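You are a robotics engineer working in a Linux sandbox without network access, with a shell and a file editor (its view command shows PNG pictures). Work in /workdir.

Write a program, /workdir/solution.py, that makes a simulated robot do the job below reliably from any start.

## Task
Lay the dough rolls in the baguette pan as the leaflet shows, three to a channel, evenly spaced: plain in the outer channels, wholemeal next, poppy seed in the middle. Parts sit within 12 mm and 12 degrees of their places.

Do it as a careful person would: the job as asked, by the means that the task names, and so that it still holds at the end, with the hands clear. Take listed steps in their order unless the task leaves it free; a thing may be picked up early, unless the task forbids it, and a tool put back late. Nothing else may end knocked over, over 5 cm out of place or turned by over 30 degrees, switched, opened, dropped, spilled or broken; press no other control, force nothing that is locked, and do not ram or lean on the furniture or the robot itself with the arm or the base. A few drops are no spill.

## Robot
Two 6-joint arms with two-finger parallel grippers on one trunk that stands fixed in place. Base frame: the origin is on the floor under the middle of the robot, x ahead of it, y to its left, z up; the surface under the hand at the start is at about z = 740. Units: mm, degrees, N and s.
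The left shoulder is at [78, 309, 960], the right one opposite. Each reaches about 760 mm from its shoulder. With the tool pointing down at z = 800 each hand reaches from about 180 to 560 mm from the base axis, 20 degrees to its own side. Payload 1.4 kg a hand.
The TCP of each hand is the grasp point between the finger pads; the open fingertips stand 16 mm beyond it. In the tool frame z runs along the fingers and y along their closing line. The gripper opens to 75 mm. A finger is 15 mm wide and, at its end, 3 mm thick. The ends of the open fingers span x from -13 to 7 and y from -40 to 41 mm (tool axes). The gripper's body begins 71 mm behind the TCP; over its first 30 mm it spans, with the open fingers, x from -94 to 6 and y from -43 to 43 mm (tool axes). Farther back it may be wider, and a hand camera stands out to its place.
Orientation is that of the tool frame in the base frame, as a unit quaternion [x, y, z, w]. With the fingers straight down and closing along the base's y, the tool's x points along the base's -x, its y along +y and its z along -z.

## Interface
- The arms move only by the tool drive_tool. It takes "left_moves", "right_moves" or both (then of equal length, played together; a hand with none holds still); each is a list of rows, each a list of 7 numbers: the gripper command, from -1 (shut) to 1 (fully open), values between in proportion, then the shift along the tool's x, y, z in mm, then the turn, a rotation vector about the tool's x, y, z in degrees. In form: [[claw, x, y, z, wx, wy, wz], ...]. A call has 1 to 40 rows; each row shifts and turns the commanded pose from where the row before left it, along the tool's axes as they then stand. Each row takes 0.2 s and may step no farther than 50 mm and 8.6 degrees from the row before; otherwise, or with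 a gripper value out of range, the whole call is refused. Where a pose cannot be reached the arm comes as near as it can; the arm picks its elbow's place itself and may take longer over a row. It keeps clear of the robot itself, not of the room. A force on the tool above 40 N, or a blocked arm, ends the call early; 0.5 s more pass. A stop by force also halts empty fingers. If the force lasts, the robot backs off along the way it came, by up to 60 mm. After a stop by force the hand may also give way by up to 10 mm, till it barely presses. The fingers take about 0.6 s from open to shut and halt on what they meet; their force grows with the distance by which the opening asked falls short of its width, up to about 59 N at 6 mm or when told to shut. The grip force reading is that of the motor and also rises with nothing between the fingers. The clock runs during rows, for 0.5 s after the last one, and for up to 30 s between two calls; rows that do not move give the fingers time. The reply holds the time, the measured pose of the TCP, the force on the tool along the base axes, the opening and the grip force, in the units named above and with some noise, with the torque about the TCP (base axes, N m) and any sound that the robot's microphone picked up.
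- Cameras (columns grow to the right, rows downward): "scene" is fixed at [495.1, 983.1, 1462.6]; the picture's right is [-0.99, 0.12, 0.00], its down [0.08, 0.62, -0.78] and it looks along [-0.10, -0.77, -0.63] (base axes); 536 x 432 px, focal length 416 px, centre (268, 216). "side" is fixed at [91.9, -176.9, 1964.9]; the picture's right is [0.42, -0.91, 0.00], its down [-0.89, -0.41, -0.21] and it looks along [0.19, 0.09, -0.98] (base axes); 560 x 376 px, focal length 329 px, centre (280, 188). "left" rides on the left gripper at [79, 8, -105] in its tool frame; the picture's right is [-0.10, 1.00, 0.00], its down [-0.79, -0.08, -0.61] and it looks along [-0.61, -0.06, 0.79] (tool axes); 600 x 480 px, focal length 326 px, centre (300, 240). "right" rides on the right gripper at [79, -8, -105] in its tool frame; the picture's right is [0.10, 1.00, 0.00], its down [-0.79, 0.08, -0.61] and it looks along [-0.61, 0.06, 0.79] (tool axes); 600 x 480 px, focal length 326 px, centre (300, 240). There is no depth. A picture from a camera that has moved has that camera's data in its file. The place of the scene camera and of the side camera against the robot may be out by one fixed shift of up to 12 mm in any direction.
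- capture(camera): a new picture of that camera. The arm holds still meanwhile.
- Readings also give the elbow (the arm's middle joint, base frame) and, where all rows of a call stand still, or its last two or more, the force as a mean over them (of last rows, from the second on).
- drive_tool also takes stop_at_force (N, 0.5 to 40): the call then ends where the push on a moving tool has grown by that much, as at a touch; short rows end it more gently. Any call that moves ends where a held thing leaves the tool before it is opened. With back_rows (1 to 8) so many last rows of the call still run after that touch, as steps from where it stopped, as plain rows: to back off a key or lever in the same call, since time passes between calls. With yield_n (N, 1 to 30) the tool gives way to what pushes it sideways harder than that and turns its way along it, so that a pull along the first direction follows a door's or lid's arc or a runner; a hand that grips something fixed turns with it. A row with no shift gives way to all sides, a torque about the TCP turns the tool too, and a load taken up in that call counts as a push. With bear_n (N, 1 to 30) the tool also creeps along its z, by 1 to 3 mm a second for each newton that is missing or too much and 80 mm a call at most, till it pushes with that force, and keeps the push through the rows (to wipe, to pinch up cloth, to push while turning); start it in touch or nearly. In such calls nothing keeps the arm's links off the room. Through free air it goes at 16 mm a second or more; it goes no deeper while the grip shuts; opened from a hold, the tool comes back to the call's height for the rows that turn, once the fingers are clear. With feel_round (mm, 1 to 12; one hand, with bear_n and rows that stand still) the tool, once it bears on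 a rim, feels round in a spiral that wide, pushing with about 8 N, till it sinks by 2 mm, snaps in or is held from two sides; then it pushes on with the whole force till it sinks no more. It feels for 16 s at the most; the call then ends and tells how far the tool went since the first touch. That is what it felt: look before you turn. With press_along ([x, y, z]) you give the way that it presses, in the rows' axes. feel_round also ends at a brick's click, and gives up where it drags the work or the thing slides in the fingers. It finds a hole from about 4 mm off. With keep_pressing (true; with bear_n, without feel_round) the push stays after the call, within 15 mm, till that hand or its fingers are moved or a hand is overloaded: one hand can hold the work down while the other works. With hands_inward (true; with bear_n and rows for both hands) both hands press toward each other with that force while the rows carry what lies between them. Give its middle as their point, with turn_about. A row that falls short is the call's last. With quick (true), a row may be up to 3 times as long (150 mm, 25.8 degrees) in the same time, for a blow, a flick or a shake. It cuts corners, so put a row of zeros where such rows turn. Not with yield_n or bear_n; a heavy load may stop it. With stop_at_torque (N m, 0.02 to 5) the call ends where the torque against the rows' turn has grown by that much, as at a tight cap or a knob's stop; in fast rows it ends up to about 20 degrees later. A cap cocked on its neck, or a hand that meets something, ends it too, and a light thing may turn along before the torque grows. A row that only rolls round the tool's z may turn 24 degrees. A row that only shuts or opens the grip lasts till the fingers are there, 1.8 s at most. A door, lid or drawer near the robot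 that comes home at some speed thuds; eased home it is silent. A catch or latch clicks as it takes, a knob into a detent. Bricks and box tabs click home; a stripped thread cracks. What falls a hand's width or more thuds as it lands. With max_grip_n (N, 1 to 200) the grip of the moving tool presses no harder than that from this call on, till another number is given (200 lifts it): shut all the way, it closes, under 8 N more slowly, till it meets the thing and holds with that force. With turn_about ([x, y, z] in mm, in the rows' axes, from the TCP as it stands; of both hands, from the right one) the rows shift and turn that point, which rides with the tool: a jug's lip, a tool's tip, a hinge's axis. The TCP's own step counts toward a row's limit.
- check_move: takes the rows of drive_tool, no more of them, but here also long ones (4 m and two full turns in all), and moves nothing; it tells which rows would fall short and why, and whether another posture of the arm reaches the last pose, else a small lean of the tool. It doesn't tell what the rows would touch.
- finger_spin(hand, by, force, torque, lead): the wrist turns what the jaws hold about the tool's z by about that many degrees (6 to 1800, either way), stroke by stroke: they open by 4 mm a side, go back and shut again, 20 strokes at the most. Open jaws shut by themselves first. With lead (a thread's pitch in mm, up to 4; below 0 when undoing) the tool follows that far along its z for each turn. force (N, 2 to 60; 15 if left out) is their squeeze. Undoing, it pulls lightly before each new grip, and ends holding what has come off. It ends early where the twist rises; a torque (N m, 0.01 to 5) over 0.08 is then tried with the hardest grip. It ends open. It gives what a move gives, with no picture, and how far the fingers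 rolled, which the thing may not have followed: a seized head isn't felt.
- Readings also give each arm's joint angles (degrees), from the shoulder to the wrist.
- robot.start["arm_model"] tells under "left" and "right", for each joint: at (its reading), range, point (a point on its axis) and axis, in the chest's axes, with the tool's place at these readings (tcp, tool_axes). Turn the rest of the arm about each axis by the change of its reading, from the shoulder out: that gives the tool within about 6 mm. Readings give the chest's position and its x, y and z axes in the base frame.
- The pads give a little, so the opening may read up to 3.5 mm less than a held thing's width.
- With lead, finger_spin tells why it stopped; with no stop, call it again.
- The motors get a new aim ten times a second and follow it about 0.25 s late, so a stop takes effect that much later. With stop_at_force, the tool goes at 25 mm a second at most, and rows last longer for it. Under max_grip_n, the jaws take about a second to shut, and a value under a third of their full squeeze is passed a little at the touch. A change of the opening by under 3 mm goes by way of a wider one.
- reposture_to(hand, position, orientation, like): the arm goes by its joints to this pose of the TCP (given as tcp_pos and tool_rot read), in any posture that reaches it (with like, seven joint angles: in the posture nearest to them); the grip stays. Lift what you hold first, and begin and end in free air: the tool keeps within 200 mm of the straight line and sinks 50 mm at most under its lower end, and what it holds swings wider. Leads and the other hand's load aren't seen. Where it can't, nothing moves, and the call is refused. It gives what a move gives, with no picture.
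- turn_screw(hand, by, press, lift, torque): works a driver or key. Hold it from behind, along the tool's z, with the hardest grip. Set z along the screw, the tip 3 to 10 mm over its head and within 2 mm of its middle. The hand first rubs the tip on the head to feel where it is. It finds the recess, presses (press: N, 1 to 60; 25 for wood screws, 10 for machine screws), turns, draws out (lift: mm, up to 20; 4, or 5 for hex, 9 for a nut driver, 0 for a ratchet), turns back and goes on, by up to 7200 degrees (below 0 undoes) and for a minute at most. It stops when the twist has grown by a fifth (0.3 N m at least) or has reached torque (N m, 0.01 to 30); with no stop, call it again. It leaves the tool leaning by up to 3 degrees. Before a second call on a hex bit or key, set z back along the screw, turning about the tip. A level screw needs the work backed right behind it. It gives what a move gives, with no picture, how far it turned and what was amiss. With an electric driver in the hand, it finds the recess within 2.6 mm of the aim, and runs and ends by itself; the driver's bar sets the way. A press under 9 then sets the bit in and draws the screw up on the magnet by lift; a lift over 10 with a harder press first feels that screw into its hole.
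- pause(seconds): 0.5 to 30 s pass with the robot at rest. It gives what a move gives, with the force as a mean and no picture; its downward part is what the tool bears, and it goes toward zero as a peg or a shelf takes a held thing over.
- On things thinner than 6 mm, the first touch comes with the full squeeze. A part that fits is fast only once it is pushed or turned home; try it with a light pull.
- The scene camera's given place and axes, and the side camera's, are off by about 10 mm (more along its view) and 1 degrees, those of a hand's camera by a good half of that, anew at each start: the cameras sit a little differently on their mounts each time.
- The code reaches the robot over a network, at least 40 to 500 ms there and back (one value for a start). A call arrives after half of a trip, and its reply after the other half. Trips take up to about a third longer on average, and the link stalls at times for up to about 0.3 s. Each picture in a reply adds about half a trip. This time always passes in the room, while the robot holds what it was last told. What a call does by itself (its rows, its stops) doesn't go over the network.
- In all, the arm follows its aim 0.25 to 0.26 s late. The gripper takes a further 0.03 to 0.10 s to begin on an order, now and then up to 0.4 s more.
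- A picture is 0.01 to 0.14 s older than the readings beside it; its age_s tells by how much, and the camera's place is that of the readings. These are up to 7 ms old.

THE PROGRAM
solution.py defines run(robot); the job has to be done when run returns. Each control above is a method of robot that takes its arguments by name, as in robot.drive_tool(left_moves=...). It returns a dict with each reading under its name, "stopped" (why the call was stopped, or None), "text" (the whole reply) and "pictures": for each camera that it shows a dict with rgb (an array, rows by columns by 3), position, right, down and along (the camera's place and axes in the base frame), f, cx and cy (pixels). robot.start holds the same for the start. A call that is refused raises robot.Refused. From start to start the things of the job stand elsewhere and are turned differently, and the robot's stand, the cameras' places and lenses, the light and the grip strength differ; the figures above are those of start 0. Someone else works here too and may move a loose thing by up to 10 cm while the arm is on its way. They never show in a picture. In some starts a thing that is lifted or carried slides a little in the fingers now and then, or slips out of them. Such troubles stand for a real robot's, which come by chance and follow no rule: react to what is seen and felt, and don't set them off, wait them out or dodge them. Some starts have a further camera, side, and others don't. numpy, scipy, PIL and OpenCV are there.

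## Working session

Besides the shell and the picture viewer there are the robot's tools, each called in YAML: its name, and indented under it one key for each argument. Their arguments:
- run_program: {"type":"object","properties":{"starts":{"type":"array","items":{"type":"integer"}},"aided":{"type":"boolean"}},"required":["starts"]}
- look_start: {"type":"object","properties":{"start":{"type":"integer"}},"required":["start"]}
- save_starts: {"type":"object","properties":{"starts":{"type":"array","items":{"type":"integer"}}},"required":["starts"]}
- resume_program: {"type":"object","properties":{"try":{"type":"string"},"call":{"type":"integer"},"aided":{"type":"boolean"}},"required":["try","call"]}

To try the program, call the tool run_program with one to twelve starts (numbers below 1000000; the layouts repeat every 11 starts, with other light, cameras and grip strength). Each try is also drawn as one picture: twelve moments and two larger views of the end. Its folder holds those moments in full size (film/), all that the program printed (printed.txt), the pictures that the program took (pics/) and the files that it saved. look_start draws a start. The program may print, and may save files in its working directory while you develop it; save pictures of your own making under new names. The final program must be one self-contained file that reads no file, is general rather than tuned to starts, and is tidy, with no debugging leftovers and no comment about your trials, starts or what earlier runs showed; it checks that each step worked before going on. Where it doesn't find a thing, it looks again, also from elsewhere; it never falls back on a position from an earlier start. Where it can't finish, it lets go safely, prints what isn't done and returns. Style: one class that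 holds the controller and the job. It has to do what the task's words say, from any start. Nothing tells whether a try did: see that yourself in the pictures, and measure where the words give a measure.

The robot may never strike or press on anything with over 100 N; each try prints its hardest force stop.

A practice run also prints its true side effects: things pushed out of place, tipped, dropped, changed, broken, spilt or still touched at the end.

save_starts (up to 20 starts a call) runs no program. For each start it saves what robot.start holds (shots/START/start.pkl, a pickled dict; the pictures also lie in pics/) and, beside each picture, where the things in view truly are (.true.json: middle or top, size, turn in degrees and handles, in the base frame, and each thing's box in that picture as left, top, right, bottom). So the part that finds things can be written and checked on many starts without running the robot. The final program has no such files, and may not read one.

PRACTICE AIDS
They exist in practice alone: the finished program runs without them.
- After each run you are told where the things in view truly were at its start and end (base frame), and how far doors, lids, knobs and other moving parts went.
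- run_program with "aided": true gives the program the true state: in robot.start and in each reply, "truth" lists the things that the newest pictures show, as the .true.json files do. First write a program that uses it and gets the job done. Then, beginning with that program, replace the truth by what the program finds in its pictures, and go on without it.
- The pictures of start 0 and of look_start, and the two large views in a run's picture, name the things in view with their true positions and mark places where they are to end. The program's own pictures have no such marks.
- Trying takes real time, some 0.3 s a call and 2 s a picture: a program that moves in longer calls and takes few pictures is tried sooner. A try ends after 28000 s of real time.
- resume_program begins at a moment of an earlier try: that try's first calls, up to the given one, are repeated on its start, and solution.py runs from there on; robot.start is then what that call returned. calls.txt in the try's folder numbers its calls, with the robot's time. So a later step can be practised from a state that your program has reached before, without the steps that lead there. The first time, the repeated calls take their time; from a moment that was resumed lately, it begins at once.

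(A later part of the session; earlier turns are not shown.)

```bash
cd /workdir && ls && cat build.sh && wc -l src/* && cat src/geo.py src/vis.py src/shapes.py
```

```text
arm.py
bench.pkl
build.sh
cal.py
cal2.py
cal3.py
cam.py
cam2.py
cam3.py
cam4.py
cam5.py
cams7.pkl
col.pkl
d1.py
d2.py
d3.py
db.py
dv.py
e1.py
e20.py
e21.py
e22.py
e23.py
e24.py
e25.py
e26.py
ed.py
ev.py
ev2.py
ev3.py
ev_018_start0.pkl
ev_018_start5.pkl
exp10.py
exp11.py
exp12.py
exp13.py
exp6.py
exp7.py
exp8.py
exp9.py
eyes.pkl
fin.py
final.py
fits.pkl
hist.py
k1.py
k1_023_start1.pkl
k1_023_start3.pkl
k1_025_start12.pkl
k1_025_start17.pkl
k1_025_start19.pkl
k1_025_start21.pkl
k2.py
lag.py
lag2.py
lag3.py
lag4.py
lag5.py
lk.py
m.py
mos.py
o1.txt
o2.txt
off.py
old
pc.py
pics
pv.py
rd.py
rel.py
rel2.py
replay.py
runs
seat.py
see.py
shots
slides.py
sm.py
snap.py
snapfn.py
solution.py
src
st1.py
st2.py
start0
stats.pkl
stats0.pkl
stats6.pkl
sv.py
sv2.py
sv3.py
sv4.py
sv5.py
sv6.py
sv7.py
sv8.py
t_a.py
t_b.py
t_c.py
t_c2.py
t_d.py
t_e.py
t_f.py
t_fing.py
t_g.py
t_h.py
t_leaf.py
t_p.py
t_plat.py
t_q.py
t_s.py
t_shape.py
t_top.py
tcp.py
tr.py
v
var1.py
where.py
z.py
z2.py
#!/bin/bash
cd /workdir/src; cat $(for f in $(cat order); do echo $f.py; done) > ../final.py; cd ..
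if [ "$1" = final ]; then cp final.py solution.py; else cat final.py src/dev.py $1 > solution.py; fi
python3 -c "import ast;ast.parse(open('solution.py').read())"
   149 src/c1.py
   337 src/c2.py
   115 src/c3.py
    86 src/c4.py
   189 src/c5.py
   255 src/c6.py
   111 src/dev.py
    85 src/edge.py
   210 src/find.py
   127 src/geo.py
    11 src/log.py
     1 src/order
   112 src/plan.py
    91 src/shapes.py
    76 src/vis.py
  1955 total
from contextlib import suppress
from itertools import product
from types import SimpleNamespace

import cv2
import numpy as np
from scipy.optimize import linear_sum_assignment
from scipy.spatial.transform import Rotation

X, Y, Z, YAW, PITCH, TILT = range(6)
DEG = np.pi / 180

# The arms. Joints: swing, shoulder, elbow, wrist pitch, wrist yaw, tool roll.
SIDES = {"left": 1.0, "right": -1.0}
SHOULDER = np.array([60.0, 300.0, 960.0])
SHOULDER_OUT, UPPER_ARM, FOREARM, WRIST, TOOL = 20.0, 264.0, (-60.0, 0.0, 245.0), 74.0, (44.0, 0.0, 166.3)
JOINT_LOW = np.array([-140, -80, 21, -84, -80, -110]) * DEG
JOINT_HIGH = np.array([140, 112, 170, 84, 80, 110]) * DEG
ELBOW, STEADY_ELBOW = 2, 33 * DEG
JOINT_PLAY = np.array([0.25, 0.3, 1.0, 0.8, 0.6, 0.87]) * DEG
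LOADED_PLAY = np.array([0, 1.7, 0, 0.25, 0, 0]) * DEG


def shift(x=0.0, y=0.0, z=0.0):
    """Pure translations as 4 x 4 poses; like all the geometry here it broadcasts over arrays."""
    x, y, z = np.broadcast_arrays(x, y, z)
    pose = np.zeros(x.shape + (4, 4)) + np.eye(4)
    pose[..., X, 3], pose[..., Y, 3], pose[..., Z, 3] = x, y, z
    return pose


def spin(axis, angle):
    """Pure rotations about a coordinate axis."""
    pose = np.zeros(np.shape(angle) + (4, 4)) + np.eye(4)
    i, j = (axis + 1) % 3, (axis + 2) % 3
    pose[..., i, i] = pose[..., j, j] = np.cos(angle)
    pose[..., j, i], pose[..., i, j] = np.sin(angle), -np.sin(angle)
    return pose


def pose_from(values):
    """The pose for [x, y, z, yaw, pitch, roll]."""
    x, y, z, yaw, pitch, roll = np.moveaxis(np.asarray(values, float), -1, 0)
    return shift(x, y, z) @ spin(Z, yaw) @ spin(Y, pitch) @ spin(X, roll)


def values_of(pose):
    return np.r_[pose[:3, 3], Rotation.from_matrix(pose[:3, :3]).as_euler("ZYX")]


def carry(pose, points):
    return points @ np.swapaxes(pose[..., :3, :3], -1, -2) + pose[..., None, :3, 3]


def step_between(start, end):
    """Shift and rotation vector (degrees) from one pose to another, in the axes of the first."""
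    step = np.linalg.inv(start) @ end
    return np.r_[step[:3, 3], Rotation.from_matrix(step[:3, :3]).as_rotvec(degrees=True)]


def blend(start, end, share):
    step = step_between(start, end) * share
    pose = shift(*step[:3])
    pose[:3, :3] = Rotation.from_rotvec(step[3:], degrees=True).as_matrix()
    return start @ pose


def pointing_down(yaw=0.0, lean=0.0, pitch=0.0):
    """The tool turned by yaw from straight down, then leant about its x and pitched about its y."""
    return spin(Z, yaw) @ spin(Y, np.pi) @ spin(X, lean) @ spin(Y, pitch)


def forward(hand, joints):
    q = np.moveaxis(joints, -1, 0)
    return (shift(*SHOULDER * [1, SIDES[hand], 1]) @ spin(Z, q[0]) @ shift(SHOULDER_OUT) @ spin(Y, q[1])
            @ shift(z=UPPER_ARM) @ spin(Y, q[2]) @ shift(*FOREARM) @ spin(Y, q[3]) @ shift(z=WRIST)
            @ spin(X, q[4]) @ spin(Z, q[5]) @ shift(*TOOL))


def inverse(hand, pose):
    """The joints for tool poses, NaN where the arm is too short."""
    x, y, z = np.moveaxis((pose @ shift(*-np.array(TOOL)))[..., :3, 3] - SHOULDER * [1, SIDES[hand], 1], -1, 0)
    swing = np.arctan2(y, x)
    m = spin(Z, -swing) @ pose
    pitch = np.arctan2(m[..., 0, 2], m[..., 2, 2]) % (2 * np.pi)
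    out, up = np.hypot(x, y) - SHOULDER_OUT - WRIST * np.sin(pitch), z - WRIST * np.cos(pitch)
    fore = np.linalg.norm(FOREARM)
    cosine = (out ** 2 + up ** 2 - UPPER_ARM ** 2 - fore ** 2) / (2 * UPPER_ARM * fore)
    bend = np.arccos(np.where(np.abs(cosine) < 1, cosine, np.nan))
    shoulder = np.arctan2(out, up) - np.arctan2(fore * np.sin(bend), UPPER_ARM + fore * cosine)
    elbow = bend - np.arctan2(FOREARM[X], FOREARM[Z])
    return np.stack([swing, shoulder, elbow, pitch - shoulder - elbow, -np.arcsin(np.clip(m[..., 1, 2], -1, 1)),
                     np.arctan2(m[..., 1, 0], m[..., 1, 1])], -1)


def joint_margin(joints):
    """How far the joints are from their nearest limit; negative where they are beyond it or NaN."""
    return np.nan_to_num(np.minimum(joints - JOINT_LOW, JOINT_HIGH - joints).min(-1), nan=-1.0)


def read_joints(hand, reply):
    angles, mirror = reply[hand + "_joint angles"], -SIDES[hand]
    return np.array([mirror * angles[0], angles[1], angles[3], angles[4], mirror * (angles[5] - 90),
                     mirror * angles[6]]) * DEG


def read_pose(hand, reply):
    pose = shift(*reply[hand + "_tcp_pos"])
    pose[:3, :3] = Rotation.from_quat(reply[hand + "_tool_rot"]).as_matrix()
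    return pose


def rows_along(hand, path, claw, stride=45.0):
    """Rows for drive_tool that follow a list of joint sets, straight in joint space."""
    rows = []
    for start, end in zip(path, path[1:]):
        count = 1
        while True:
            poses = forward(hand, np.linspace(start, end, count + 1))
            steps = np.array([step_between(a, b) for a, b in zip(poses, poses[1:])])
            excess = max(np.linalg.norm(steps[:, :3], axis=1).max() / stride,
                         np.linalg.norm(steps[:, 3:], axis=1).max() / 8.4)
            if excess <= 1:
                break
            count = max(count + 1, int(count * excess))
        rows += [[claw, *step] for step in steps.tolist()]
    return rows


def view_of(picture):
    """A picture made ready for measuring, with the camera's pose as the robot gives it."""
    eye = shift(*picture["position"])
    eye[:3, :3] = Rotation.from_matrix(np.array([picture[k] for k in ("right", "down", "along")]).T).as_matrix()
    return SimpleNamespace(rgb=cv2.GaussianBlur(picture["rgb"].astype(np.float32), (0, 0), 0.6), eye=eye,
                           focal=picture["f"], middle=np.array([picture["cx"], picture["cy"]]) - 0.5)


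def project(view, points):
    """Pixels of points that are given in the camera's frame."""
    return points[..., :2] / np.maximum(points[..., 2:], 1.0) * view.focal + view.middle


def sample(image, pixels, outside=0):
    flat = pixels.reshape(len(pixels), -1, 2).astype(np.float32)
    if len(flat) > 30000:
        return np.concatenate([sample(image, part, outside) for part in np.array_split(pixels, 2)])
    values = cv2.remap(image, flat, None, cv2.INTER_LINEAR, borderValue=(outside,) * 3)
    return values.reshape(pixels.shape[:-1] + image.shape[2:])


def hull_of(view, pose, piece):
    """The corners of a convex piece's outline, in its own frame, with their depths and pixels."""
    seen = carry(pose, piece)
    ahead = seen[:, Z] > 25
    if ahead.sum() < 3:
        return None
    pixels = project(view, seen[ahead])
    order = cv2.convexHull(pixels.astype(np.float32), returnPoints=False).ravel()
    return piece[ahead][order], seen[ahead][order, Z], pixels[order]


def paint(mask, pixels, rim=0):
    corners = np.round(pixels * 4).astype(np.int32)
    cv2.fillConvexPoly(mask, corners, 1, shift=2)
    if rim:
        cv2.polylines(mask, [corners], True, 1, 2 * rim, shift=2)


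def stretches(hull, pitch=2.0, count=5):
    """Cuts an outline into short stretches of `count` pixels each.

    Returns each stretch's middle on the thing, and the pixels and outward normals along it."""
    corners, depths, pixels = (np.concatenate([a, a[:1]]) for a in hull)
    along = np.r_[0, np.cumsum(np.linalg.norm(np.diff(pixels, axis=0), axis=1))]
    total = max(int(along[-1] / pitch / count), 3) * count
    at = (np.arange(total) + 0.5) * along[-1] / total
    table = np.c_[pixels, corners / depths[:, None], 1 / depths]
    table = np.stack([np.interp(at, along, column) for column in table.T], -1)
    tangents = np.roll(table[:, :2], -1, 0) - np.roll(table[:, :2], 1, 0)
    normals = tangents[:, ::-1] * [1, -1] / (np.linalg.norm(tangents, axis=1, keepdims=True) + 1e-9)
    points = (table[:, 2:5] / table[:, 5:])[count // 2::count]
    return points, table[:, :2].reshape(-1, count, 2), normals.reshape(-1, count, 2)


def cover(view, pose, pieces, hidden, rim=3):
    """Adds a thing to the mask of what is hidden; returns its pieces' outlines."""
    hulls = [hull for hull in (hull_of(view, pose, piece) for piece in pieces) if hull is not None]
    for hull in hulls:
        paint(hidden, hull[2], rim)
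    return hulls


def outline(view, pose, pieces, hidden, pitch=2.0):
    """The stretches of a thing's outline, and which are in sight; the thing is then added to the mask."""
    hulls = cover(view, pose, pieces, hidden, rim=0)
    if not hulls:
        return np.zeros((0, 3)), np.zeros((0, 5, 2)), np.zeros((0, 5, 2)), np.zeros(0, bool)
    points, pixels, normals = (np.concatenate(parts) for parts in zip(*(stretches(hull, pitch) for hull in hulls)))
    free = sample(hidden, np.round(pixels + 2 * normals), outside=1).max(1) == 0
    free &= np.all((pixels > 3) & (pixels < np.array(hidden.shape[::-1]) - 4), axis=(1, 2))
    for hull in hulls:
        paint(hidden, hull[2], rim=3)
    return points, pixels, normals, free


# ---- The things, each in its own frame. A roll's x is its axis; the pan's x runs across its channels.

TABLE = 740.0
KINDS = ("plain", "wholemeal", "poppy")
RECIPE = ("plain", "wholemeal", "poppy", "wholemeal", "plain")
PLACES_ALONG = (190.0, -190.0, 0.0)
ROLL_HALF, ROLL_WIDE, ROLL_HIGH, ROLL_FLAT = 80.0, 17.95, 16.7, 13.3
PAN_HALF, PAN_BAR, PAN_RAIL, PAN_FLOOR, CHANNEL, CHANNEL_RADIUS = (205.0, 301.0), 9.0, 32.0, 6.0, 78.0, 43.0
BOARD_HALF, BOARD_TOP, BOARD_BESIDE_PAN = (237.5, 94.0), 12.0, (55.0, 440.0)
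LEAFLET_FOOT, LEAFLET_HALF, LEAFLET_SLOPE, LEAFLET_TOP = 220.0, 235.0, 1.5, 320.0
PLATFORM = np.array([[-120.0, -430.0, 782.0], [153.0, 430.0, 893.0]])
GUARD_MARGIN, FLANK_FOOT = 14.0, 4.6

# A finger, section by section: z in the tool frame, the two ends of its width along x, its thickness.
FINGER = np.array([[16, 3.5, -6.5, 1.2], [12, 7, -9, 2.2], [-2, 7, -21, 5], [-20, 6.5, -36, 10.2],
                   [-52, 6, -80, 24], [-71, 2, -94, 26]])
FINGERTIP = FINGER[0, 0]


def grid(*axes):
    return np.stack(np.meshgrid(*axes, indexing="ij"), -1).reshape(-1, len(axes)).astype(float)


def span(half, count=13):
    return np.linspace(-half, half, count)


def girth(along):
    """A roll's thickness at a place along its axis, as a share of that at its middle."""
    return (1 - np.minimum(np.abs(along) / ROLL_HALF, 1) ** 2.6) ** 0.555


def roll_skin(along):
    """Rings of points round a roll: ellipses with a flat underside."""
    around, size = np.arange(48) * np.pi / 24, girth(along)[:, None]
    return np.stack(np.broadcast_arrays(along[:, None], ROLL_WIDE * size * np.cos(around),
                                        np.maximum(ROLL_HIGH * size * np.sin(around), -ROLL_FLAT)), -1)


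def pan_height(across):
    off_middle = (across + CHANNEL / 2) % CHANNEL - CHANNEL / 2
    sheet = PAN_FLOOR + CHANNEL_RADIUS - np.sqrt(CHANNEL_RADIUS ** 2 - off_middle ** 2)
    return np.where(np.abs(across) > 2.5 * CHANNEL, PAN_RAIL, sheet)


def pan_guard(across):
    """How high fingers have to stay over the pan: its flanks stop them sooner than the bare curve would."""
    off_middle = np.abs((across + CHANNEL / 2) % CHANNEL - CHANNEL / 2)
    return np.maximum(pan_height(across), np.minimum(off_middle - FLANK_FOOT, PAN_RAIL - 1))


def over_pan(points):
    return np.all(np.abs(points[..., :2]) < PAN_HALF, axis=-1)


def behind_pan(points, eye):
    """Which points the pan hides from an eye, all in the pan's frame."""
    rays = points[:, None] + (eye - points)[:, None] * np.geomspace(0.02, 0.95, 90)[:, None]
    return (over_pan(rays) & (rays[..., Z] < pan_height(rays[..., X]) + 1.5)).any(1)


def pieces_of(kind):
    """Convex pieces, as clouds of points, that make up a thing's outline."""
    if kind in KINDS:
        return [roll_skin(ROLL_HALF * np.cos(np.linspace(0, np.pi, 41))).reshape(-1, 3)]
    if kind == "board":
        return [grid(span(BOARD_HALF[X]), span(BOARD_HALF[Y]), [0, BOARD_TOP])]
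    width, length = PAN_HALF
    pieces = [grid(span(width), span(length), [0, PAN_BAR])]
    pieces += [grid([side * 2.5 * CHANNEL, side * width], span(length), [0, PAN_RAIL]) for side in (1, -1)]
    for ridge in np.arange(-1.5, 2) * CHANNEL:
        for flanks in ([-9, -1, 1, 9], [-23, -9, 9, 23]):
            corners = grid(ridge + np.array(flanks), span(length - 6))
            pieces.append(np.c_[corners, pan_height(corners[:, X])])
    return pieces


def finger_pieces(gap):
    pieces = []
    for side in (1, -1):
        rings = [np.array([[front, gap / 2, z], [front, gap / 2 + thick, z], [back, gap / 2, z],
                           [back, gap / 2 + min(thick, 2 + thick / 2), z]]) * [1, side, 1]
                 for z, front, back, thick in FINGER]
        pieces += [np.r_[a, b] for a, b in zip(rings, rings[1:])]
    return pieces


def gripper_body(gap):
    return grid(np.linspace(-94, 6, 6), span(max(46, gap / 2 + 27), 7), [-101, -57])
```

```bash
cd /workdir && cat src/edge.py src/find.py
```

```text
def ramp(values, low, high):
    return np.clip((values - low) / (high - low), 0, 1)


def warmth_of(colour):
    return (colour[..., 0] - colour[..., 2]) / (colour.sum(-1) + 20)


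def redness_of(colour):
    return 3 * (colour @ np.float32([1, -2, 1])) / (colour.sum(-1) + 20)


def edge_scores(view, kind, pixels, normals, reach):
    """How much each pixel step along the normals, from -reach to reach, looks like the rim of such a thing."""
    steps = np.arange(-reach - 9, reach + 10) + 0.4 * (kind == "poppy")
    strips = sample(view.rgb, pixels[:, :, None] + normals[:, :, None] * steps[:, None])
    colour, grain = strips.mean(1), strips.mean(-1).std(1)

    def band(values, first, last):
        return sum(values[:, 9 + step:][:, :2 * reach + 1] for step in range(first, last + 1)) / (last + 1 - first)

    def rise(values):
        return 2 * (band(values, 1, 2) - band(values, -2, -1))

    level = band(colour.mean(-1), -7, 7) / 2 + colour.mean((1, 2))[:, None] / 2 + 25
    light, warmth = rise(colour.mean(-1)) / level, rise(colour[..., 0] - colour[..., 2]) / level
    warm_inside, warm_outside = (ramp(warmth_of(band(colour, *ends)), 0.06, 0.12) for ends in ((-9, -2), (2, 7)))
    speckled = ramp(band(grain, -9, -2) / np.minimum(level, band(colour.mean(-1), -9, -2) + 25), 0.03, 0.06)
    lighter, warmer = np.maximum(light, 0), np.maximum(warmth, 0)
    near_reds, far_reds = (redness_of(band(colour, -last, -first)) - redness_of(band(colour, first, last))
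                           for first, last in ((1, 3), (2, 7)))
    if kind == "pan":
        dark_inside = ramp(band(colour.mean(-1), -5, -2) / view.grey, 1.6, 1.1)
        scores = (5 * warmer * warm_outside + lighter * np.maximum(1.5 * (reach < 10), 2.5 * dark_inside))
        scores *= 1 - 0.7 * warm_inside
    elif kind == "board":
        scores = (3 * np.maximum(light + warmth / 2, 0) + 12 * np.maximum(near_reds - 0.01, 0)) * ramp(far_reds, 0, 0.04)
        scores *= warm_inside * warm_outside
    elif kind == "fingers":
        scores = 4 * np.hypot(lighter, warmer)
    elif kind == "poppy":
        scores = speckled * (20 * np.maximum(rise(warmth_of(strips).mean(1)), 0) + 1.5 * np.abs(light)
                             + 4 * np.maximum(-rise(grain), 0) / level)
    elif kind == "plain":
        scores = 6 * np.hypot(light, 1.5 * warmth) * (1 - 0.85 * warm_inside) * (1 - 0.8 * speckled)
    else:
        scores = (6 * np.hypot(light, 1.5 * warmth) * (0.35 + 0.65 * ramp(np.abs(far_reds), 0.01, 0.035))
                  + 20 * np.maximum(np.abs(near_reds) - 0.015, 0)) * (0.3 + 0.7 * warm_inside) * (1 - 0.8 * speckled)
    return np.log1p(scores)


def nearest_edges(scores, spread):
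    """The best edge on each profile near its middle: its offset in pixels and its strength."""
    reach = scores.shape[1] // 2
    offsets = np.arange(1 - reach, reach)
    before, here, after = scores[:, :-2], scores[:, 1:-1], scores[:, 2:]
    weighted = here * (here >= before) * (here >= after) * np.exp(-0.5 * (offsets / spread) ** 2)
    rows, best = np.arange(len(scores)), weighted.argmax(1)
    before, here, after = before[rows, best], here[rows, best], after[rows, best]
    fine = np.clip((after - before) / (2 * (2 * here - before - after) + 1e-6), -0.5, 0.5)
    return offsets[best] + fine, np.where(weighted[rows, best] > 0, here, 0.0)


def likeliest_shift(scores, effects, rng):
    """Random search for the unit-normal error whose `effects` (pixels a profile) put most profiles on edges."""
    reach = scores.shape[1] // 2
    rows = np.arange(len(scores))
    _, strengths, axes = np.linalg.svd(effects, full_matrices=False)
    axes = axes[:max(int((strengths > 0.7 * np.sqrt(len(scores))).sum()), 1)]
    effects = effects @ axes.T
    sizes = np.sqrt((effects ** 2).mean(0))
    blur = max(np.linalg.norm(sizes) / 3, 1.5)
    tries = np.r_[np.zeros((1, len(axes))), rng.normal(size=(1500, len(axes))) * 1.2]
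    while True:
        soft = cv2.GaussianBlur(cv2.dilate(scores, np.ones((1, 2 * int(blur / 2) + 1))), (0, 1), blur / 2)
        soft = np.pad(soft - soft.mean(1, keepdims=True), ((0, 0), (1, 1)))
        columns = np.clip(np.round(tries @ effects.T).astype(int) + reach + 1, 0, 2 * reach + 2)
        merit = 0.4 * soft[rows, columns].sum(1) - 0.5 * (tries ** 2).sum(1)
        tries = tries[np.argsort(-merit)[:25]]
        if blur <= 1.5:
            return tries[0] @ axes
        tries = np.r_[tries, tries.repeat(24, 0) + rng.normal(size=(600, len(axes))) * np.minimum(blur / 2 / sizes, 0.6)]
        blur = max(blur * 0.6, 1.5)


# ---- Finding things anew.

def blur(image, sigma):
    return cv2.GaussianBlur(image, (0, 0), sigma)


def in_sight(view, points):
    """The pixels of points in the room, and which of them the hand does not hide."""
    seen = carry(np.linalg.inv(view.eye), points.reshape(-1, 3)).reshape(points.shape)
    pixels = project(view, seen)
    return pixels, (sample(view.hand_mask, pixels, outside=1) == 0) & (seen[..., Z] > 30)


def find_pan(views):
    """Where the grey pan on the warm-coloured table best matches a map of the views; None if nowhere."""
    step = 5.0
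    xs, ys = np.arange(-100, 1000, step), np.arange(-800, 800, step)
    points = grid(xs, ys, [TABLE + 20]).reshape(len(xs), len(ys), 3)
    total, count = 0.0, 1e-3
    for view in views:
        pixels, visible = in_sight(view, points)
        visible &= np.linalg.norm(points - view.eye[:3, 3], axis=-1) < 600
        warmth = warmth_of(sample(blur(view.rgb, 2), pixels))
        total, count = total + visible * np.clip((warmth - 0.1) / 0.06, -1, 1), count + visible
    warm = (total / count).astype(np.float32)
    cells = grid(span(400, 161), span(400, 161), [0])
    best = []
    for yaw in np.arange(-24, 25, 3) * DEG:
        x, y, _ = carry(spin(Z, -yaw), cells).T
        on_pan = (np.abs(x) < PAN_HALF[X]) & (np.abs(y) < PAN_HALF[Y])
        around = (np.abs(x - 40) < PAN_HALF[X] + 40) & (np.abs(y) > LEAFLET_HALF) & (np.abs(y) < PAN_HALF[Y] + 60)
        pattern = np.where(on_pan, np.where(np.abs(y) > LEAFLET_HALF, -1.0, -0.2), around)
        match = cv2.filter2D(warm, -1, pattern.reshape(161, 161).astype(np.float32), borderType=cv2.BORDER_CONSTANT)
        i, j = np.unravel_index(match.argmax(), match.shape)
        best.append((match[i, j] / np.abs(pattern).sum(), xs[i], ys[j], yaw))
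    merit, x, y, yaw = max(best)
    return shift(x, y, TABLE) @ spin(Z, yaw) if merit > 0.35 else None


def edge_field(view):
    """For each pixel, the direction of the edge there as a doubled angle, as long as that edge is distinct."""
    light = np.log(view.rgb.mean(-1) + 20)
    speckle = np.sqrt(blur((light - blur(light, 2)) ** 2, 2))
    logs = np.log(blur(cv2.medianBlur(view.rgb, 5), 1) + 20)
    layers = np.dstack([logs.mean(-1), 2.5 * (logs[..., 0] - logs[..., 2]), logs @ np.float32([4, -8, 4]), 2 * speckle])
    down, right = np.gradient(layers, axis=(0, 1))
    field = np.dstack([(down ** 2 - right ** 2).sum(-1), -2 * (right * down).sum(-1)])
    return blur(field, 1.5) / (blur((right ** 2 + down ** 2).sum(-1), 1.5)[..., None] + 0.025 ** 2)


def roll_guesses(view):
    """Poses at which a roll's outline would run along edges of the picture, best first."""
    places = grid(np.arange(120, 900, 6), np.arange(-750, 750, 6), [TABLE + 21])
    rays = places - view.eye[:3, 3]
    ranges = np.linalg.norm(rays, axis=1)
    places = places[in_sight(view, places[:, None])[1][:, 0] & (ranges < 480) & (-rays[:, Z] > 0.5 * ranges)]
    if not len(places):
        return np.zeros((0, 4, 4))
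    field, middles = edge_field(view), carry(np.linalg.inv(view.eye), places).astype(np.float32)
    along = np.array([-80, -75, -66, -54, -38, -14, 14, 38, 54, 66, 75, 80])
    rim = np.c_[np.r_[along, along[-2::-1]], 17.3 * np.r_[girth(along), -girth(along[-2::-1])]].astype(np.float32)
    guesses = []
    for yaw in np.arange(0, 180, 6) * DEG:
        axis = (np.array([np.cos(yaw), np.sin(yaw), 0]) @ view.eye[:3, :3]).astype(np.float32)
        across = np.cross(axis, middles)
        across /= np.linalg.norm(across, axis=1, keepdims=True)
        corners = project(view, middles[:, None] + rim[:, :1] * axis + rim[:, 1:] * across[:, None])
        pixels, (right, down) = (corners[:, 1:] + corners[:, :-1]) / 2, np.moveaxis(np.diff(corners, axis=1), -1, 0)
        visible = sample(view.hand_mask, pixels, outside=1) == 0
        edges = sample(field, pixels)
        fit = (edges[..., 0] * (right ** 2 - down ** 2) + edges[..., 1] * 2 * right * down) / (right ** 2 + down ** 2)
        merit = (fit * visible).sum(1) / (visible.sum(1) + 3) * (visible.mean(1) > 0.7)
        guesses.append(np.c_[merit, places, np.full(len(places), yaw)][merit > 0.25])
    guesses = np.concatenate(guesses)
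    _, x, y, z, yaw = guesses[np.argsort(-guesses[:, 0])].T
    return shift(x, y, z) @ spin(Z, yaw)


def kind_seen(view, pose):
    """The kind of roll that the picture's colours show at a pose; None if it is too hidden or fits none."""
    pixels, visible = in_sight(view, carry(pose, grid(span(52, 53), span(6, 7), [0])).reshape(53, 7, 3))
    rings = sample(view.rgb, pixels)[visible.all(1)]
    if len(rings) < 15:
        return None
    light, colour = rings.mean(-1), np.median(rings, axis=(0, 1))
    speckle = np.median(np.abs(light[3:] - light[:-3])) / (light.mean() + 10)
    brown = warmth_of(colour) + 0.25 * redness_of(colour) - 0.05 * np.log((colour.mean() + 1) / view.grey)
    if speckle > 0.06:
        return "poppy" if speckle > 0.1 else None
    return "wholemeal" if brown > 0.085 else "plain" if brown < 0.05 else None


def roll_gap(pose, other):
    """About how much room there is between the rolls at two poses; negative where they overlap."""
    along = span(66, 12)
    spines = [carry(p, along[:, None] * [1, 0, 0]) for p in (pose, other)]
    reach = ROLL_WIDE * (girth(along)[:, None] + girth(along))
    return (np.linalg.norm(spines[0][..., :, None, :] - spines[1][..., None, :, :], axis=-1) - reach).min((-1, -2))


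def shared_length(poses, other):
    """The share of a roll's length, at each of these poses, that is over another roll."""
    x, y, _ = np.moveaxis(carry(np.linalg.inv(other) @ poses, grid(span(66, 12), [0], [0])), -1, 0)
    return ((np.abs(y) < 14) & (np.abs(x) < 66)).mean(-1)


def lies_on(upper, lower):
    return roll_gap(upper, shift(z=15) @ lower) < min(roll_gap(upper, lower), 0) - 8


def without(things, others):
    return [thing for thing in things if not any(thing is other for other in others)]


def whole_outline(sight):
    """Whether a roll's outline was found all round; a plain one has to fit well, as the pan's ridges look alike."""
    if sight.thing.kind == "plain" and (sight.found.mean() < 0.88 or np.abs(sight.misses).mean() > 240 / sight.range):
        return False
    ends = [sight.found[sight.points[:, X] * side > 45] for side in (1, -1)]
    least = np.interp(sight.found.mean(), [0.72, 0.82], [0.55, 0.25])
    return sight.found.mean() > 0.72 and all(end.sum() >= max(2, least * len(end)) for end in ends)


def sight_quality(view, eyes, points, radius, steep=(0.4, 0.85)):
    """How good a sight, from 0 to 1, a camera like this view's has from these poses of a ball round each point."""
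    seen = carry(np.linalg.inv(eyes), points).reshape(-1, len(points), 3)
    ranges, above = (values.reshape(-1, len(points)) for values in (
        np.linalg.norm(seen, axis=-1), eyes[..., None, Z, 3] - points[:, Z]))
    clear = (sample(view.free, project(view, seen)) * ranges / view.focal > radius) & (seen[..., Z] > 60)
    quality = clear * ramp(ranges, 500, 300) * ramp(above / ranges, *steep)
    return quality.reshape(eyes.shape[:-2] + (len(points),))


def tilt_evidence(view, sight, tilt):
    """The log-likelihood of each of TILTS, from how wide a roll looks and where its flat side shows."""
    own = sight.effects[:, 6 * sight.thing.block:][:, :5]
    normals = own[:, :3] @ pose_from([0, 0, 0, *tilt])[:3, :3]
    rings = roll_skin(sight.points[:, X])[..., 1:]
    turned = np.einsum("ni,tij->tnj", normals[:, 1:], spin(X, np.r_[tilt[2], TILTS] - tilt[2])[:, 1:3, 1:3])
    reach = np.einsum("tnj,nkj->tnk", turned, rings).max(-1)
    spread = max(2.5, 2.0 * np.linalg.norm(normals, axis=1).mean())
    scores = edge_scores(view, sight.thing.kind, sight.pixels, sight.normals, int(2 * spread) + 4)
    misses, strengths = nearest_edges(scores, spread)
    noise = TILT_NOISE[sight.thing.kind]
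    slack = np.c_[own * spreads(1.2, [0.5, 1.0, 0])[:5], np.full(len(own), 0.5 * noise)] / noise
    misses, trust = (misses - reach[1:] + reach[0]) / noise, np.clip(strengths - 0.3, 0, 1) * 0.4
    left = misses / 4
    for _ in range(5):
        weighted = slack * (trust / (1 + left ** 2 / 2))[..., None]
        errors = np.linalg.solve(np.eye(6) + slack.T @ weighted, np.einsum("tni,tn->ti", weighted, misses)[..., None])
        left = misses - errors[..., 0] @ slack.T
    evidence = -(trust * np.log1p(left ** 2 / 2)).sum(1) - (errors ** 2).sum((1, 2)) / 2
    return np.logaddexp(evidence - evidence.max(), -6.0)


def tilt_prior(middle, spread, doubt):
    """A log-belief over TILTS: near the given tilt but for some doubt."""
    near = np.exp(-0.5 * (wrapped(TILTS - middle) / spread) ** 2)
    return np.log((1 - doubt) * near / near.sum() + doubt * ANY_TILT / ANY_TILT.sum())


def wrapped(angle, period=2 * np.pi):
    return (angle + period / 2) % period - period / 2


TILTS = np.arange(-180, 180, 4) * DEG
# How likely a roll is to stay lying at a tilt: small ones right themselves, and it rolls off its round back.
ANY_TILT = np.interp(np.abs(TILTS) / DEG, [12, 28, 148, 164], [0.1, 1, 1, 0.03])
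# Where a roll may lie, in the pan's frame.
SPOTS = grid(np.arange(-190, 400, 30), span(555, 38), [20])
SPOTS = SPOTS[(SPOTS[:, X] < LEAFLET_FOOT) | (np.abs(SPOTS[:, Y]) > LEAFLET_HALF)]
TILT_NOISE = {"plain": 0.4, "wholemeal": 0.35, "poppy": 0.9}


# ---- A height map of what stands on the table.

MAP_CORNER, MAP_STEP, MAP_SHAPE = np.array([60.0, -800.0]), 1.5, (620, 1066)


def height_at(heights, points):
    cells = np.clip(np.round((points[..., :2] - MAP_CORNER) / MAP_STEP).astype(int), 0, np.array(MAP_SHAPE) - 1)
    return heights[cells[..., X], cells[..., Y]]


def stamp(heights, pose, half, profile):
    """Raises the map to profile(x, y), given in the frame of a thing at this pose, within its half sizes."""
    corners = (carry(pose, grid(span(half[X], 2), span(half[Y], 2), [0]))[:, :2] - MAP_CORNER) / MAP_STEP
    low, high = (np.clip(ends.astype(int), 0, MAP_SHAPE) for ends in (corners.min(0), corners.max(0) + 2))
    patch = heights[low[X]:high[X], low[Y]:high[Y]]
    cells = grid(np.arange(low[X], high[X]), np.arange(low[Y], high[Y])) * MAP_STEP + MAP_CORNER
    x, y = np.linalg.solve(pose[:2, :2], (cells - pose[:2, 3]).T)
    tops = np.where((np.abs(x) < half[X]) & (np.abs(y) < half[Y]), pose[Z, 3] + pose[Z, X] * x + profile(x, y), 0)
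    np.maximum(patch, tops.reshape(patch.shape), out=patch)


def roll_top(x, y):
    square = (ROLL_WIDE * girth(x)) ** 2 - y ** 2
    return np.where(square > 0, np.sqrt(np.abs(square)), -np.inf)


def resting(heights, x, y, yaw):
    """The height and pitch at which a roll comes to lie at a place, and whether the ground there is even."""
    along, slopes = span(76, 39), span(0.3, 61)
    ground = height_at(heights, carry(shift(x, y) @ spin(Z, yaw), grid(along, [-6, 0, 6], [0]))).reshape(-1, 3)
    floor = (ground - [1, 0, 1]).max(1) + np.minimum(ROLL_HIGH * girth(along), ROLL_FLAT)
    middles = (floor - slopes[:, None] * along).max(1)
    best = (middles + np.abs(slopes)).argmin()
    return middles[best], -np.arctan(slopes[best]), np.ptp(ground[5:-5]) < 2
```

```bash
cd /workdir && cat src/plan.py src/c1.py
```

```text
# ---- Shapes and costs for planning.

HOVER, GRIP_FORCE, OPENING = 75.0, 12.0, 9.0
# How far the fingertips go below a roll's axis. Only the shallow grip lets it touch down in a channel before they do.
SHALLOW, DEEP = 2.5, 6.5
HANDY_REACH, TOW, NEAREST_CHANNEL, MOST_SLIDE = 640.0, 80.0, 200.0, 26.0
UPRIGHT_GAP, PAD_GIVE, TIP_POINTS = 31.8, 2.5, 24
PARK = np.array([55, -10, 95, 80, 0, 0]) * DEG
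# Where a hand first looks from: swing, reach and height of the wrist's line, outward tilt, tool roll, finger gap.
STATIONS = [(20, 330, 1020, 8, 100, 75), (5, 310, 1030, 8, 0, 8), (-22, 400, 1000, 12, -105, 75),
            (0, 370, 1020, 12, -85, 40), (25, 400, 1000, 12, -60, 75), (15, 500, 980, 15, 10, 8)]


def station(hand, swing, reach, height, tilt, roll):
    side = SIDES[hand]
    return (shift(SHOULDER[X], side * SHOULDER[Y], height) @ spin(Z, side * swing * DEG) @ shift(reach)
            @ spin(Y, np.pi - tilt * DEG) @ spin(Z, side * roll * DEG) @ shift(TOOL[X]))


def postures(rng, count=24000):
    """Random postures with the hand camera above the table."""
    joints = rng.uniform([-65, -30, 36, 110, -45, -105], [65, 85, 140, 200, 45, 105], (count, 6)) * DEG
    joints[:, 3] -= joints[:, 1] + joints[:, 2]
    height = forward("left", joints)[:, Z, 3]
    return joints[(joint_margin(joints) > 4 * DEG) & (height > 795) & (height < 1050)]


def gripper_points(gap):
    """Points all over the hand, from the fingertips back: x, y, z and the room that each one needs."""
    points = []
    for z in (16, 12, 8, 3, -2, -8, -14, -20, -28, -36, -44, -52):
        front, back, thick = (np.interp(-z, -FINGER[:, 0], column) for column in FINGER.T[1:])
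        for share in np.linspace(0, 1, 3 if z > -20 else 5):
            outer = thick + share * min(0, 2 - thick / 2)
            points += [[front + share * (back - front), side * (gap / 2 + out), z]
                       for side in (1, -1) for out in ([outer, 0] if z > 10 else [outer])]
    wrist = carry(spin(Z, np.arange(8) * np.pi / 4), grid([42], [0], [-140, -200, -260])).reshape(-1, 3) - [TOOL[X], 0, 0]
    points = np.r_[points, gripper_body(gap), wrist, grid([66, 92], span(20, 3), [-120, -91])]
    return np.c_[points, np.interp(-points[:, Z], [-16, -8, 10, 57], [0, 0.5, 2.5, 4])]


def fingertips(gaps):
    """The points of the fingers' ends for each of these gaps."""
    shut, apart = (gripper_points(gap)[:TIP_POINTS, :3] for gap in (0, 1))
    return shut + gaps[:, None, None] * (apart - shut)


def off_platform(points):
    return np.maximum(PLATFORM[0] - points, points - PLATFORM[1]).max(-1)


def guard_room(hand, joints, points):
    """How much nearer to its own body the robot would let the hand come, at these readings."""
    return off_platform(carry(forward(hand, joints), points[points[:, 3] >= 0, :3])).min(-1) - GUARD_MARGIN


def room_above(heights, poses, points):
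    """How much room the points, at each pose, have beyond what they need."""
    places = carry(poses, points[:, :3])
    return np.minimum(places[..., Z] - height_at(heights, places) - points[:, 3], off_platform(places) - 3).min(-1)


def slant_cost(poses):
    """The cost of a tool that leans across the roll or is pitched along it."""
    lean, pitch = (np.arcsin(np.clip(poses[..., Z, axis], -1, 1)) / DEG for axis in (Y, X))
    return np.where(poses[..., Z, Z] < -0.45, (lean / 16) ** 2 + (pitch / 22) ** 2, np.inf)


def stretch_cost(joints):
    """The cost of an arm so straight that it wavers."""
    return 30 * ramp(joints[..., ELBOW], STEADY_ELBOW + DEG, JOINT_LOW[ELBOW])


def strain_cost(joints):
    margin = joint_margin(joints) / DEG
    return np.where(margin > 2.0, 6 / np.maximum(margin, 1) + stretch_cost(joints), np.inf)


def chances(belief):
    weights = np.exp(belief - belief.max())
    return weights / weights.sum()


def chance_near(belief, tilt, within):
    return chances(belief)[np.abs(wrapped(TILTS - tilt)) <= within].sum()


def righting_cost(belief, turns):
    """How much work a roll will still be after it is laid down turned by these angles about its axis."""
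    tilts = np.abs(wrapped(np.add.outer(turns, TILTS))) / DEG
    return (12 * ramp(tilts, 6, 24) + tilts / 4) @ chances(belief)


def settled(belief, turn):
    """The belief about a roll's tilt after it has been turned by an angle and let go."""
    tilts = wrapped(TILTS + turn)
    rights_itself = chances(belief) * (1 - ramp(np.abs(tilts), 12 * DEG, 30 * DEG))
    spread = np.exp(-0.5 * (wrapped(TILTS[:, None] - tilts) / (18 * DEG)) ** 2) * np.maximum(ANY_TILT, 0.2)[:, None]
    upright = np.exp(tilt_prior(0, 3 * DEG, 0.02))
    after = rights_itself.sum() * upright + (spread / spread.sum(0)) @ (chances(belief) - rights_itself)
    # The flat side is easily taken for one on the opposite side, so a roll that has been turned gets a second look.
    return np.log(after + 0.2 * (abs(wrapped(turn)) > 22 * DEG) * np.roll(after, len(TILTS) // 2) + 2e-5)


def telling_sides(belief):
    """How much a roll's likely tilts differ in outline when it is seen from each of TILTS, counted from above."""
    angles = TILTS[:, None] - TILTS
    reach = (np.stack([np.cos(angles), np.sin(angles)], -1) @ roll_skin(np.zeros(1))[0, :, 1:].T).max(-1)
    doubt = (reach - (reach @ chances(belief))[:, None]) ** 2 @ chances(belief)
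    return np.sqrt(doubt + np.roll(doubt, len(TILTS) // 2))


def spreads(mm, degrees):
    return np.r_[np.broadcast_to(mm, 3), np.broadcast_to(degrees, 3) * DEG]


def joint_loads(joints):
    """The pull of gravity on each joint, about 1 with the arm stretched out level."""
    _, shoulder, elbow, wrist, yaw, roll = np.moveaxis(joints, -1, 0)
    hand = np.sin(shoulder + elbow + wrist) * np.cos(yaw)
    fore = 0.7 * np.sin(shoulder + elbow - 0.24) + 0.3 * hand
    return np.stack([0 * yaw, 0.5 * np.sin(shoulder) + 0.5 * fore, fore, hand, np.sin(yaw), 0 * roll], -1)


def joint_play(joints):
    """How far friction holds each joint behind its aim."""
    return JOINT_PLAY + LOADED_PLAY * np.abs(joint_loads(joints))


def joint_errors(joints, errors):
    return errors[..., OFFSET, :] + errors[..., FLEX, :] * joint_loads(joints) + errors[..., DRIFT, :]


def foot_error(hand, errors):
    shoulder = SHOULDER * [1, SIDES[hand], 1]
    return shift(*shoulder) @ pose_from(errors[..., FOOT, :]) @ shift(*-shoulder)


def true_tool(hand, joints, errors):
    return foot_error(hand, errors) @ forward(hand, joints + joint_errors(joints, errors))


# An arm's errors: its joints' offsets, their flex under load, what changes with posture, how the whole arm
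# stands, and how the camera sits on its mount.
OFFSET, FLEX, DRIFT, FOOT, MOUNT = range(5)
ARM_MEANS = np.array([[0] * 6, [0, 0.65, 0.6, 0.85, -0.7, 0], [0] * 6, [0, 0, 0, 0, -0.8, 0], [0] * 6]) * DEG
ARM_SPREADS = np.array([np.array([0.8, 1.6, 1.2, 2.1, 2.1, 2.4]) * DEG, np.array([0.01, 0.9, 0.7, 0.5, 0.3, 0.01]) * DEG,
                        np.array([0.22, 0.2, 0.28, 0.3, 0.24, 0.28]) * DEG, spreads([11, 3, 2], [0.2, 0.9, 0.25]),
                        spreads(5.0, 0.5)])
# A perturbation of each of them in turn, after a first row of none.
NUDGES = np.eye(ARM_SPREADS.size + 1)[:, 1:].reshape(-1, *ARM_SPREADS.shape) * 1e-4
MOST_TRIES, MOST_LOOKS, MOST_SEARCHES, MOST_STEPS = 9, 5, 40, 200
EDGE_NOISE = {"pan": 2.0, "board": 2.5, "fingers": 4.0, "poppy": 1.8, "plain": 1.2, "wholemeal": 1.2}


class Baker:
    """Both arms' controller, and the job of filling the pan."""

    def __init__(self, robot):
        self.robot = robot
        self.reply = robot.start
        self.rng = np.random.default_rng(0)
        self.mean, self.cov, self.free_blocks = np.zeros((0, 6)), np.zeros((0, 0)), []
        self.pan, self.leaflet, self.boards, self.rolls = None, None, [], []
        self.lost, self.unseen, self.last_view = [], np.ones(len(SPOTS)), None
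        self.arms = {}
        for hand in SIDES:
            joints = read_joints(hand, robot.start)
            self.arms[hand] = SimpleNamespace(
                aim=joints, gap=75.0, held=None, seen_at=joints,
                mount=np.linalg.inv(read_pose(hand, robot.start)) @ view_of(robot.start["pictures"][hand]).eye,
                blocks=list(map(self.new_block, ARM_MEANS, ARM_SPREADS)))
            self.arms[hand].fingers = SimpleNamespace(kind="fingers", block=self.arms[hand].blocks[MOUNT])
            self.trust_readings(hand)
            self.arms[hand].open_view = self.view_from(hand, robot.start["pictures"][hand])

    # ---- What is known: one joint Gaussian over the arms' errors and the poses of all things, six numbers a block.

    def new_block(self, values, spread):
        if not self.free_blocks:
            self.free_blocks.append(len(self.mean))
            self.mean, self.cov = np.pad(self.mean, ((0, 1), (0, 0))), np.pad(self.cov, (0, 6))
        block = self.free_blocks.pop()
        self.set_block(block, values, spread)
        return block

    def set_block(self, block, values, spread):
        index = np.arange(6) + 6 * block
        self.mean[block] = values
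        self.cov[index], self.cov[:, index] = 0, 0
        self.cov[index, index] = np.asarray(spread) ** 2

    def new_thing(self, kind, values, spread, **more):
        return SimpleNamespace(kind=kind, pieces=pieces_of(kind), block=self.new_block(values, spread), **more)

    def forget(self, thing):
        self.rolls = without(self.rolls, [thing])
        self.free_blocks.append(thing.block)

    def spread_of(self, thing):
        return np.sqrt(np.diag(self.cov)).reshape(-1, 6)[thing.block]

    def pose_of(self, thing):
        return pose_from(self.mean[thing.block])

    def level_pose(self, roll):
        return pose_from(self.mean[roll.block] * [1, 1, 1, 1, 1, 0])

    def observe(self, rows, values, spread):
        """Takes in that these linear functions of the state have about these values."""
        gain = self.cov @ rows.T @ np.linalg.inv(rows @ self.cov @ rows.T + np.diag(np.square(spread)))
        self.mean = self.mean + (gain @ (values - rows @ self.mean.ravel())).reshape(-1, 6)
        self.cov = self.cov - gain @ rows @ self.cov

    def entries(self, block, entries=range(6)):
        return np.eye(self.mean.size)[6 * block + np.array(entries)]

    def trust_readings(self, hand):
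        """Takes in that the tool's position reads right on average over the table."""
        blocks = self.arms[hand].blocks
        joints = inverse(hand, station(hand, *grid([-35, 0, 35], [250, 450]).T, 850, 0, 0))
        misses = (true_tool(hand, joints, self.mean[blocks] + NUDGES[:, None]) - forward(hand, joints))[..., :3, 3].mean(1)
        rows = (misses[1:] - misses[0]).T / 1e-4 @ np.concatenate([self.entries(block) for block in blocks])
        self.observe(rows, rows @ self.mean.ravel() - misses[0], [1.5] * 3)

    def tool(self, hand, joints=None):
        """Where the tool truly is, now or at other readings of the joints."""
        joints = read_joints(hand, self.reply) if joints is None else joints
        return true_tool(hand, joints, self.mean[self.arms[hand].blocks])

    def joints_for(self, hand, pose):
        """What the joints have to read for the tool to be truly at a pose."""
        errors = self.mean[self.arms[hand].blocks]
        joints = inverse(hand, np.linalg.inv(foot_error(hand, errors)) @ pose)
        return joints - joint_errors(joints - joint_errors(joints, errors), errors)

    def drift(self, hand, joints):
        """Forgets the part of the joints' errors that changes from posture to posture."""
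        arm = self.arms[hand]
        moved = np.abs(joints - arm.seen_at)
        keep = np.exp(-moved / (20 * DEG) - moved.max() / (90 * DEG) - 0.03)
        index = np.arange(6) + 6 * arm.blocks[DRIFT]
        self.mean[arm.blocks[DRIFT]] *= keep
        self.cov[index] *= keep[:, None]
        self.cov[:, index] *= keep
        self.cov[index, index] += ARM_SPREADS[DRIFT] ** 2 * (1 - keep ** 2)
        arm.seen_at = joints

    def heights(self, rolls=()):
        """The height map of the table with the pan, the leaflet behind it, the boards and these rolls."""
        heights, pan = np.full(MAP_SHAPE, TABLE, np.float32), self.pose_of(self.pan)
        stamp(heights, pan, PAN_HALF, lambda x, y: pan_guard(x))
        stamp(heights, self.leaflet @ shift(150), (150, LEAFLET_HALF),
              lambda x, y: np.minimum((x + 150) * LEAFLET_SLOPE, LEAFLET_TOP))
        for board in self.boards:
            stamp(heights, self.pose_of(board), BOARD_HALF, lambda x, y: BOARD_TOP)
        for roll in rolls:
            stamp(heights, self.level_pose(roll), (ROLL_HALF, ROLL_WIDE), roll_top)
        return heights
```

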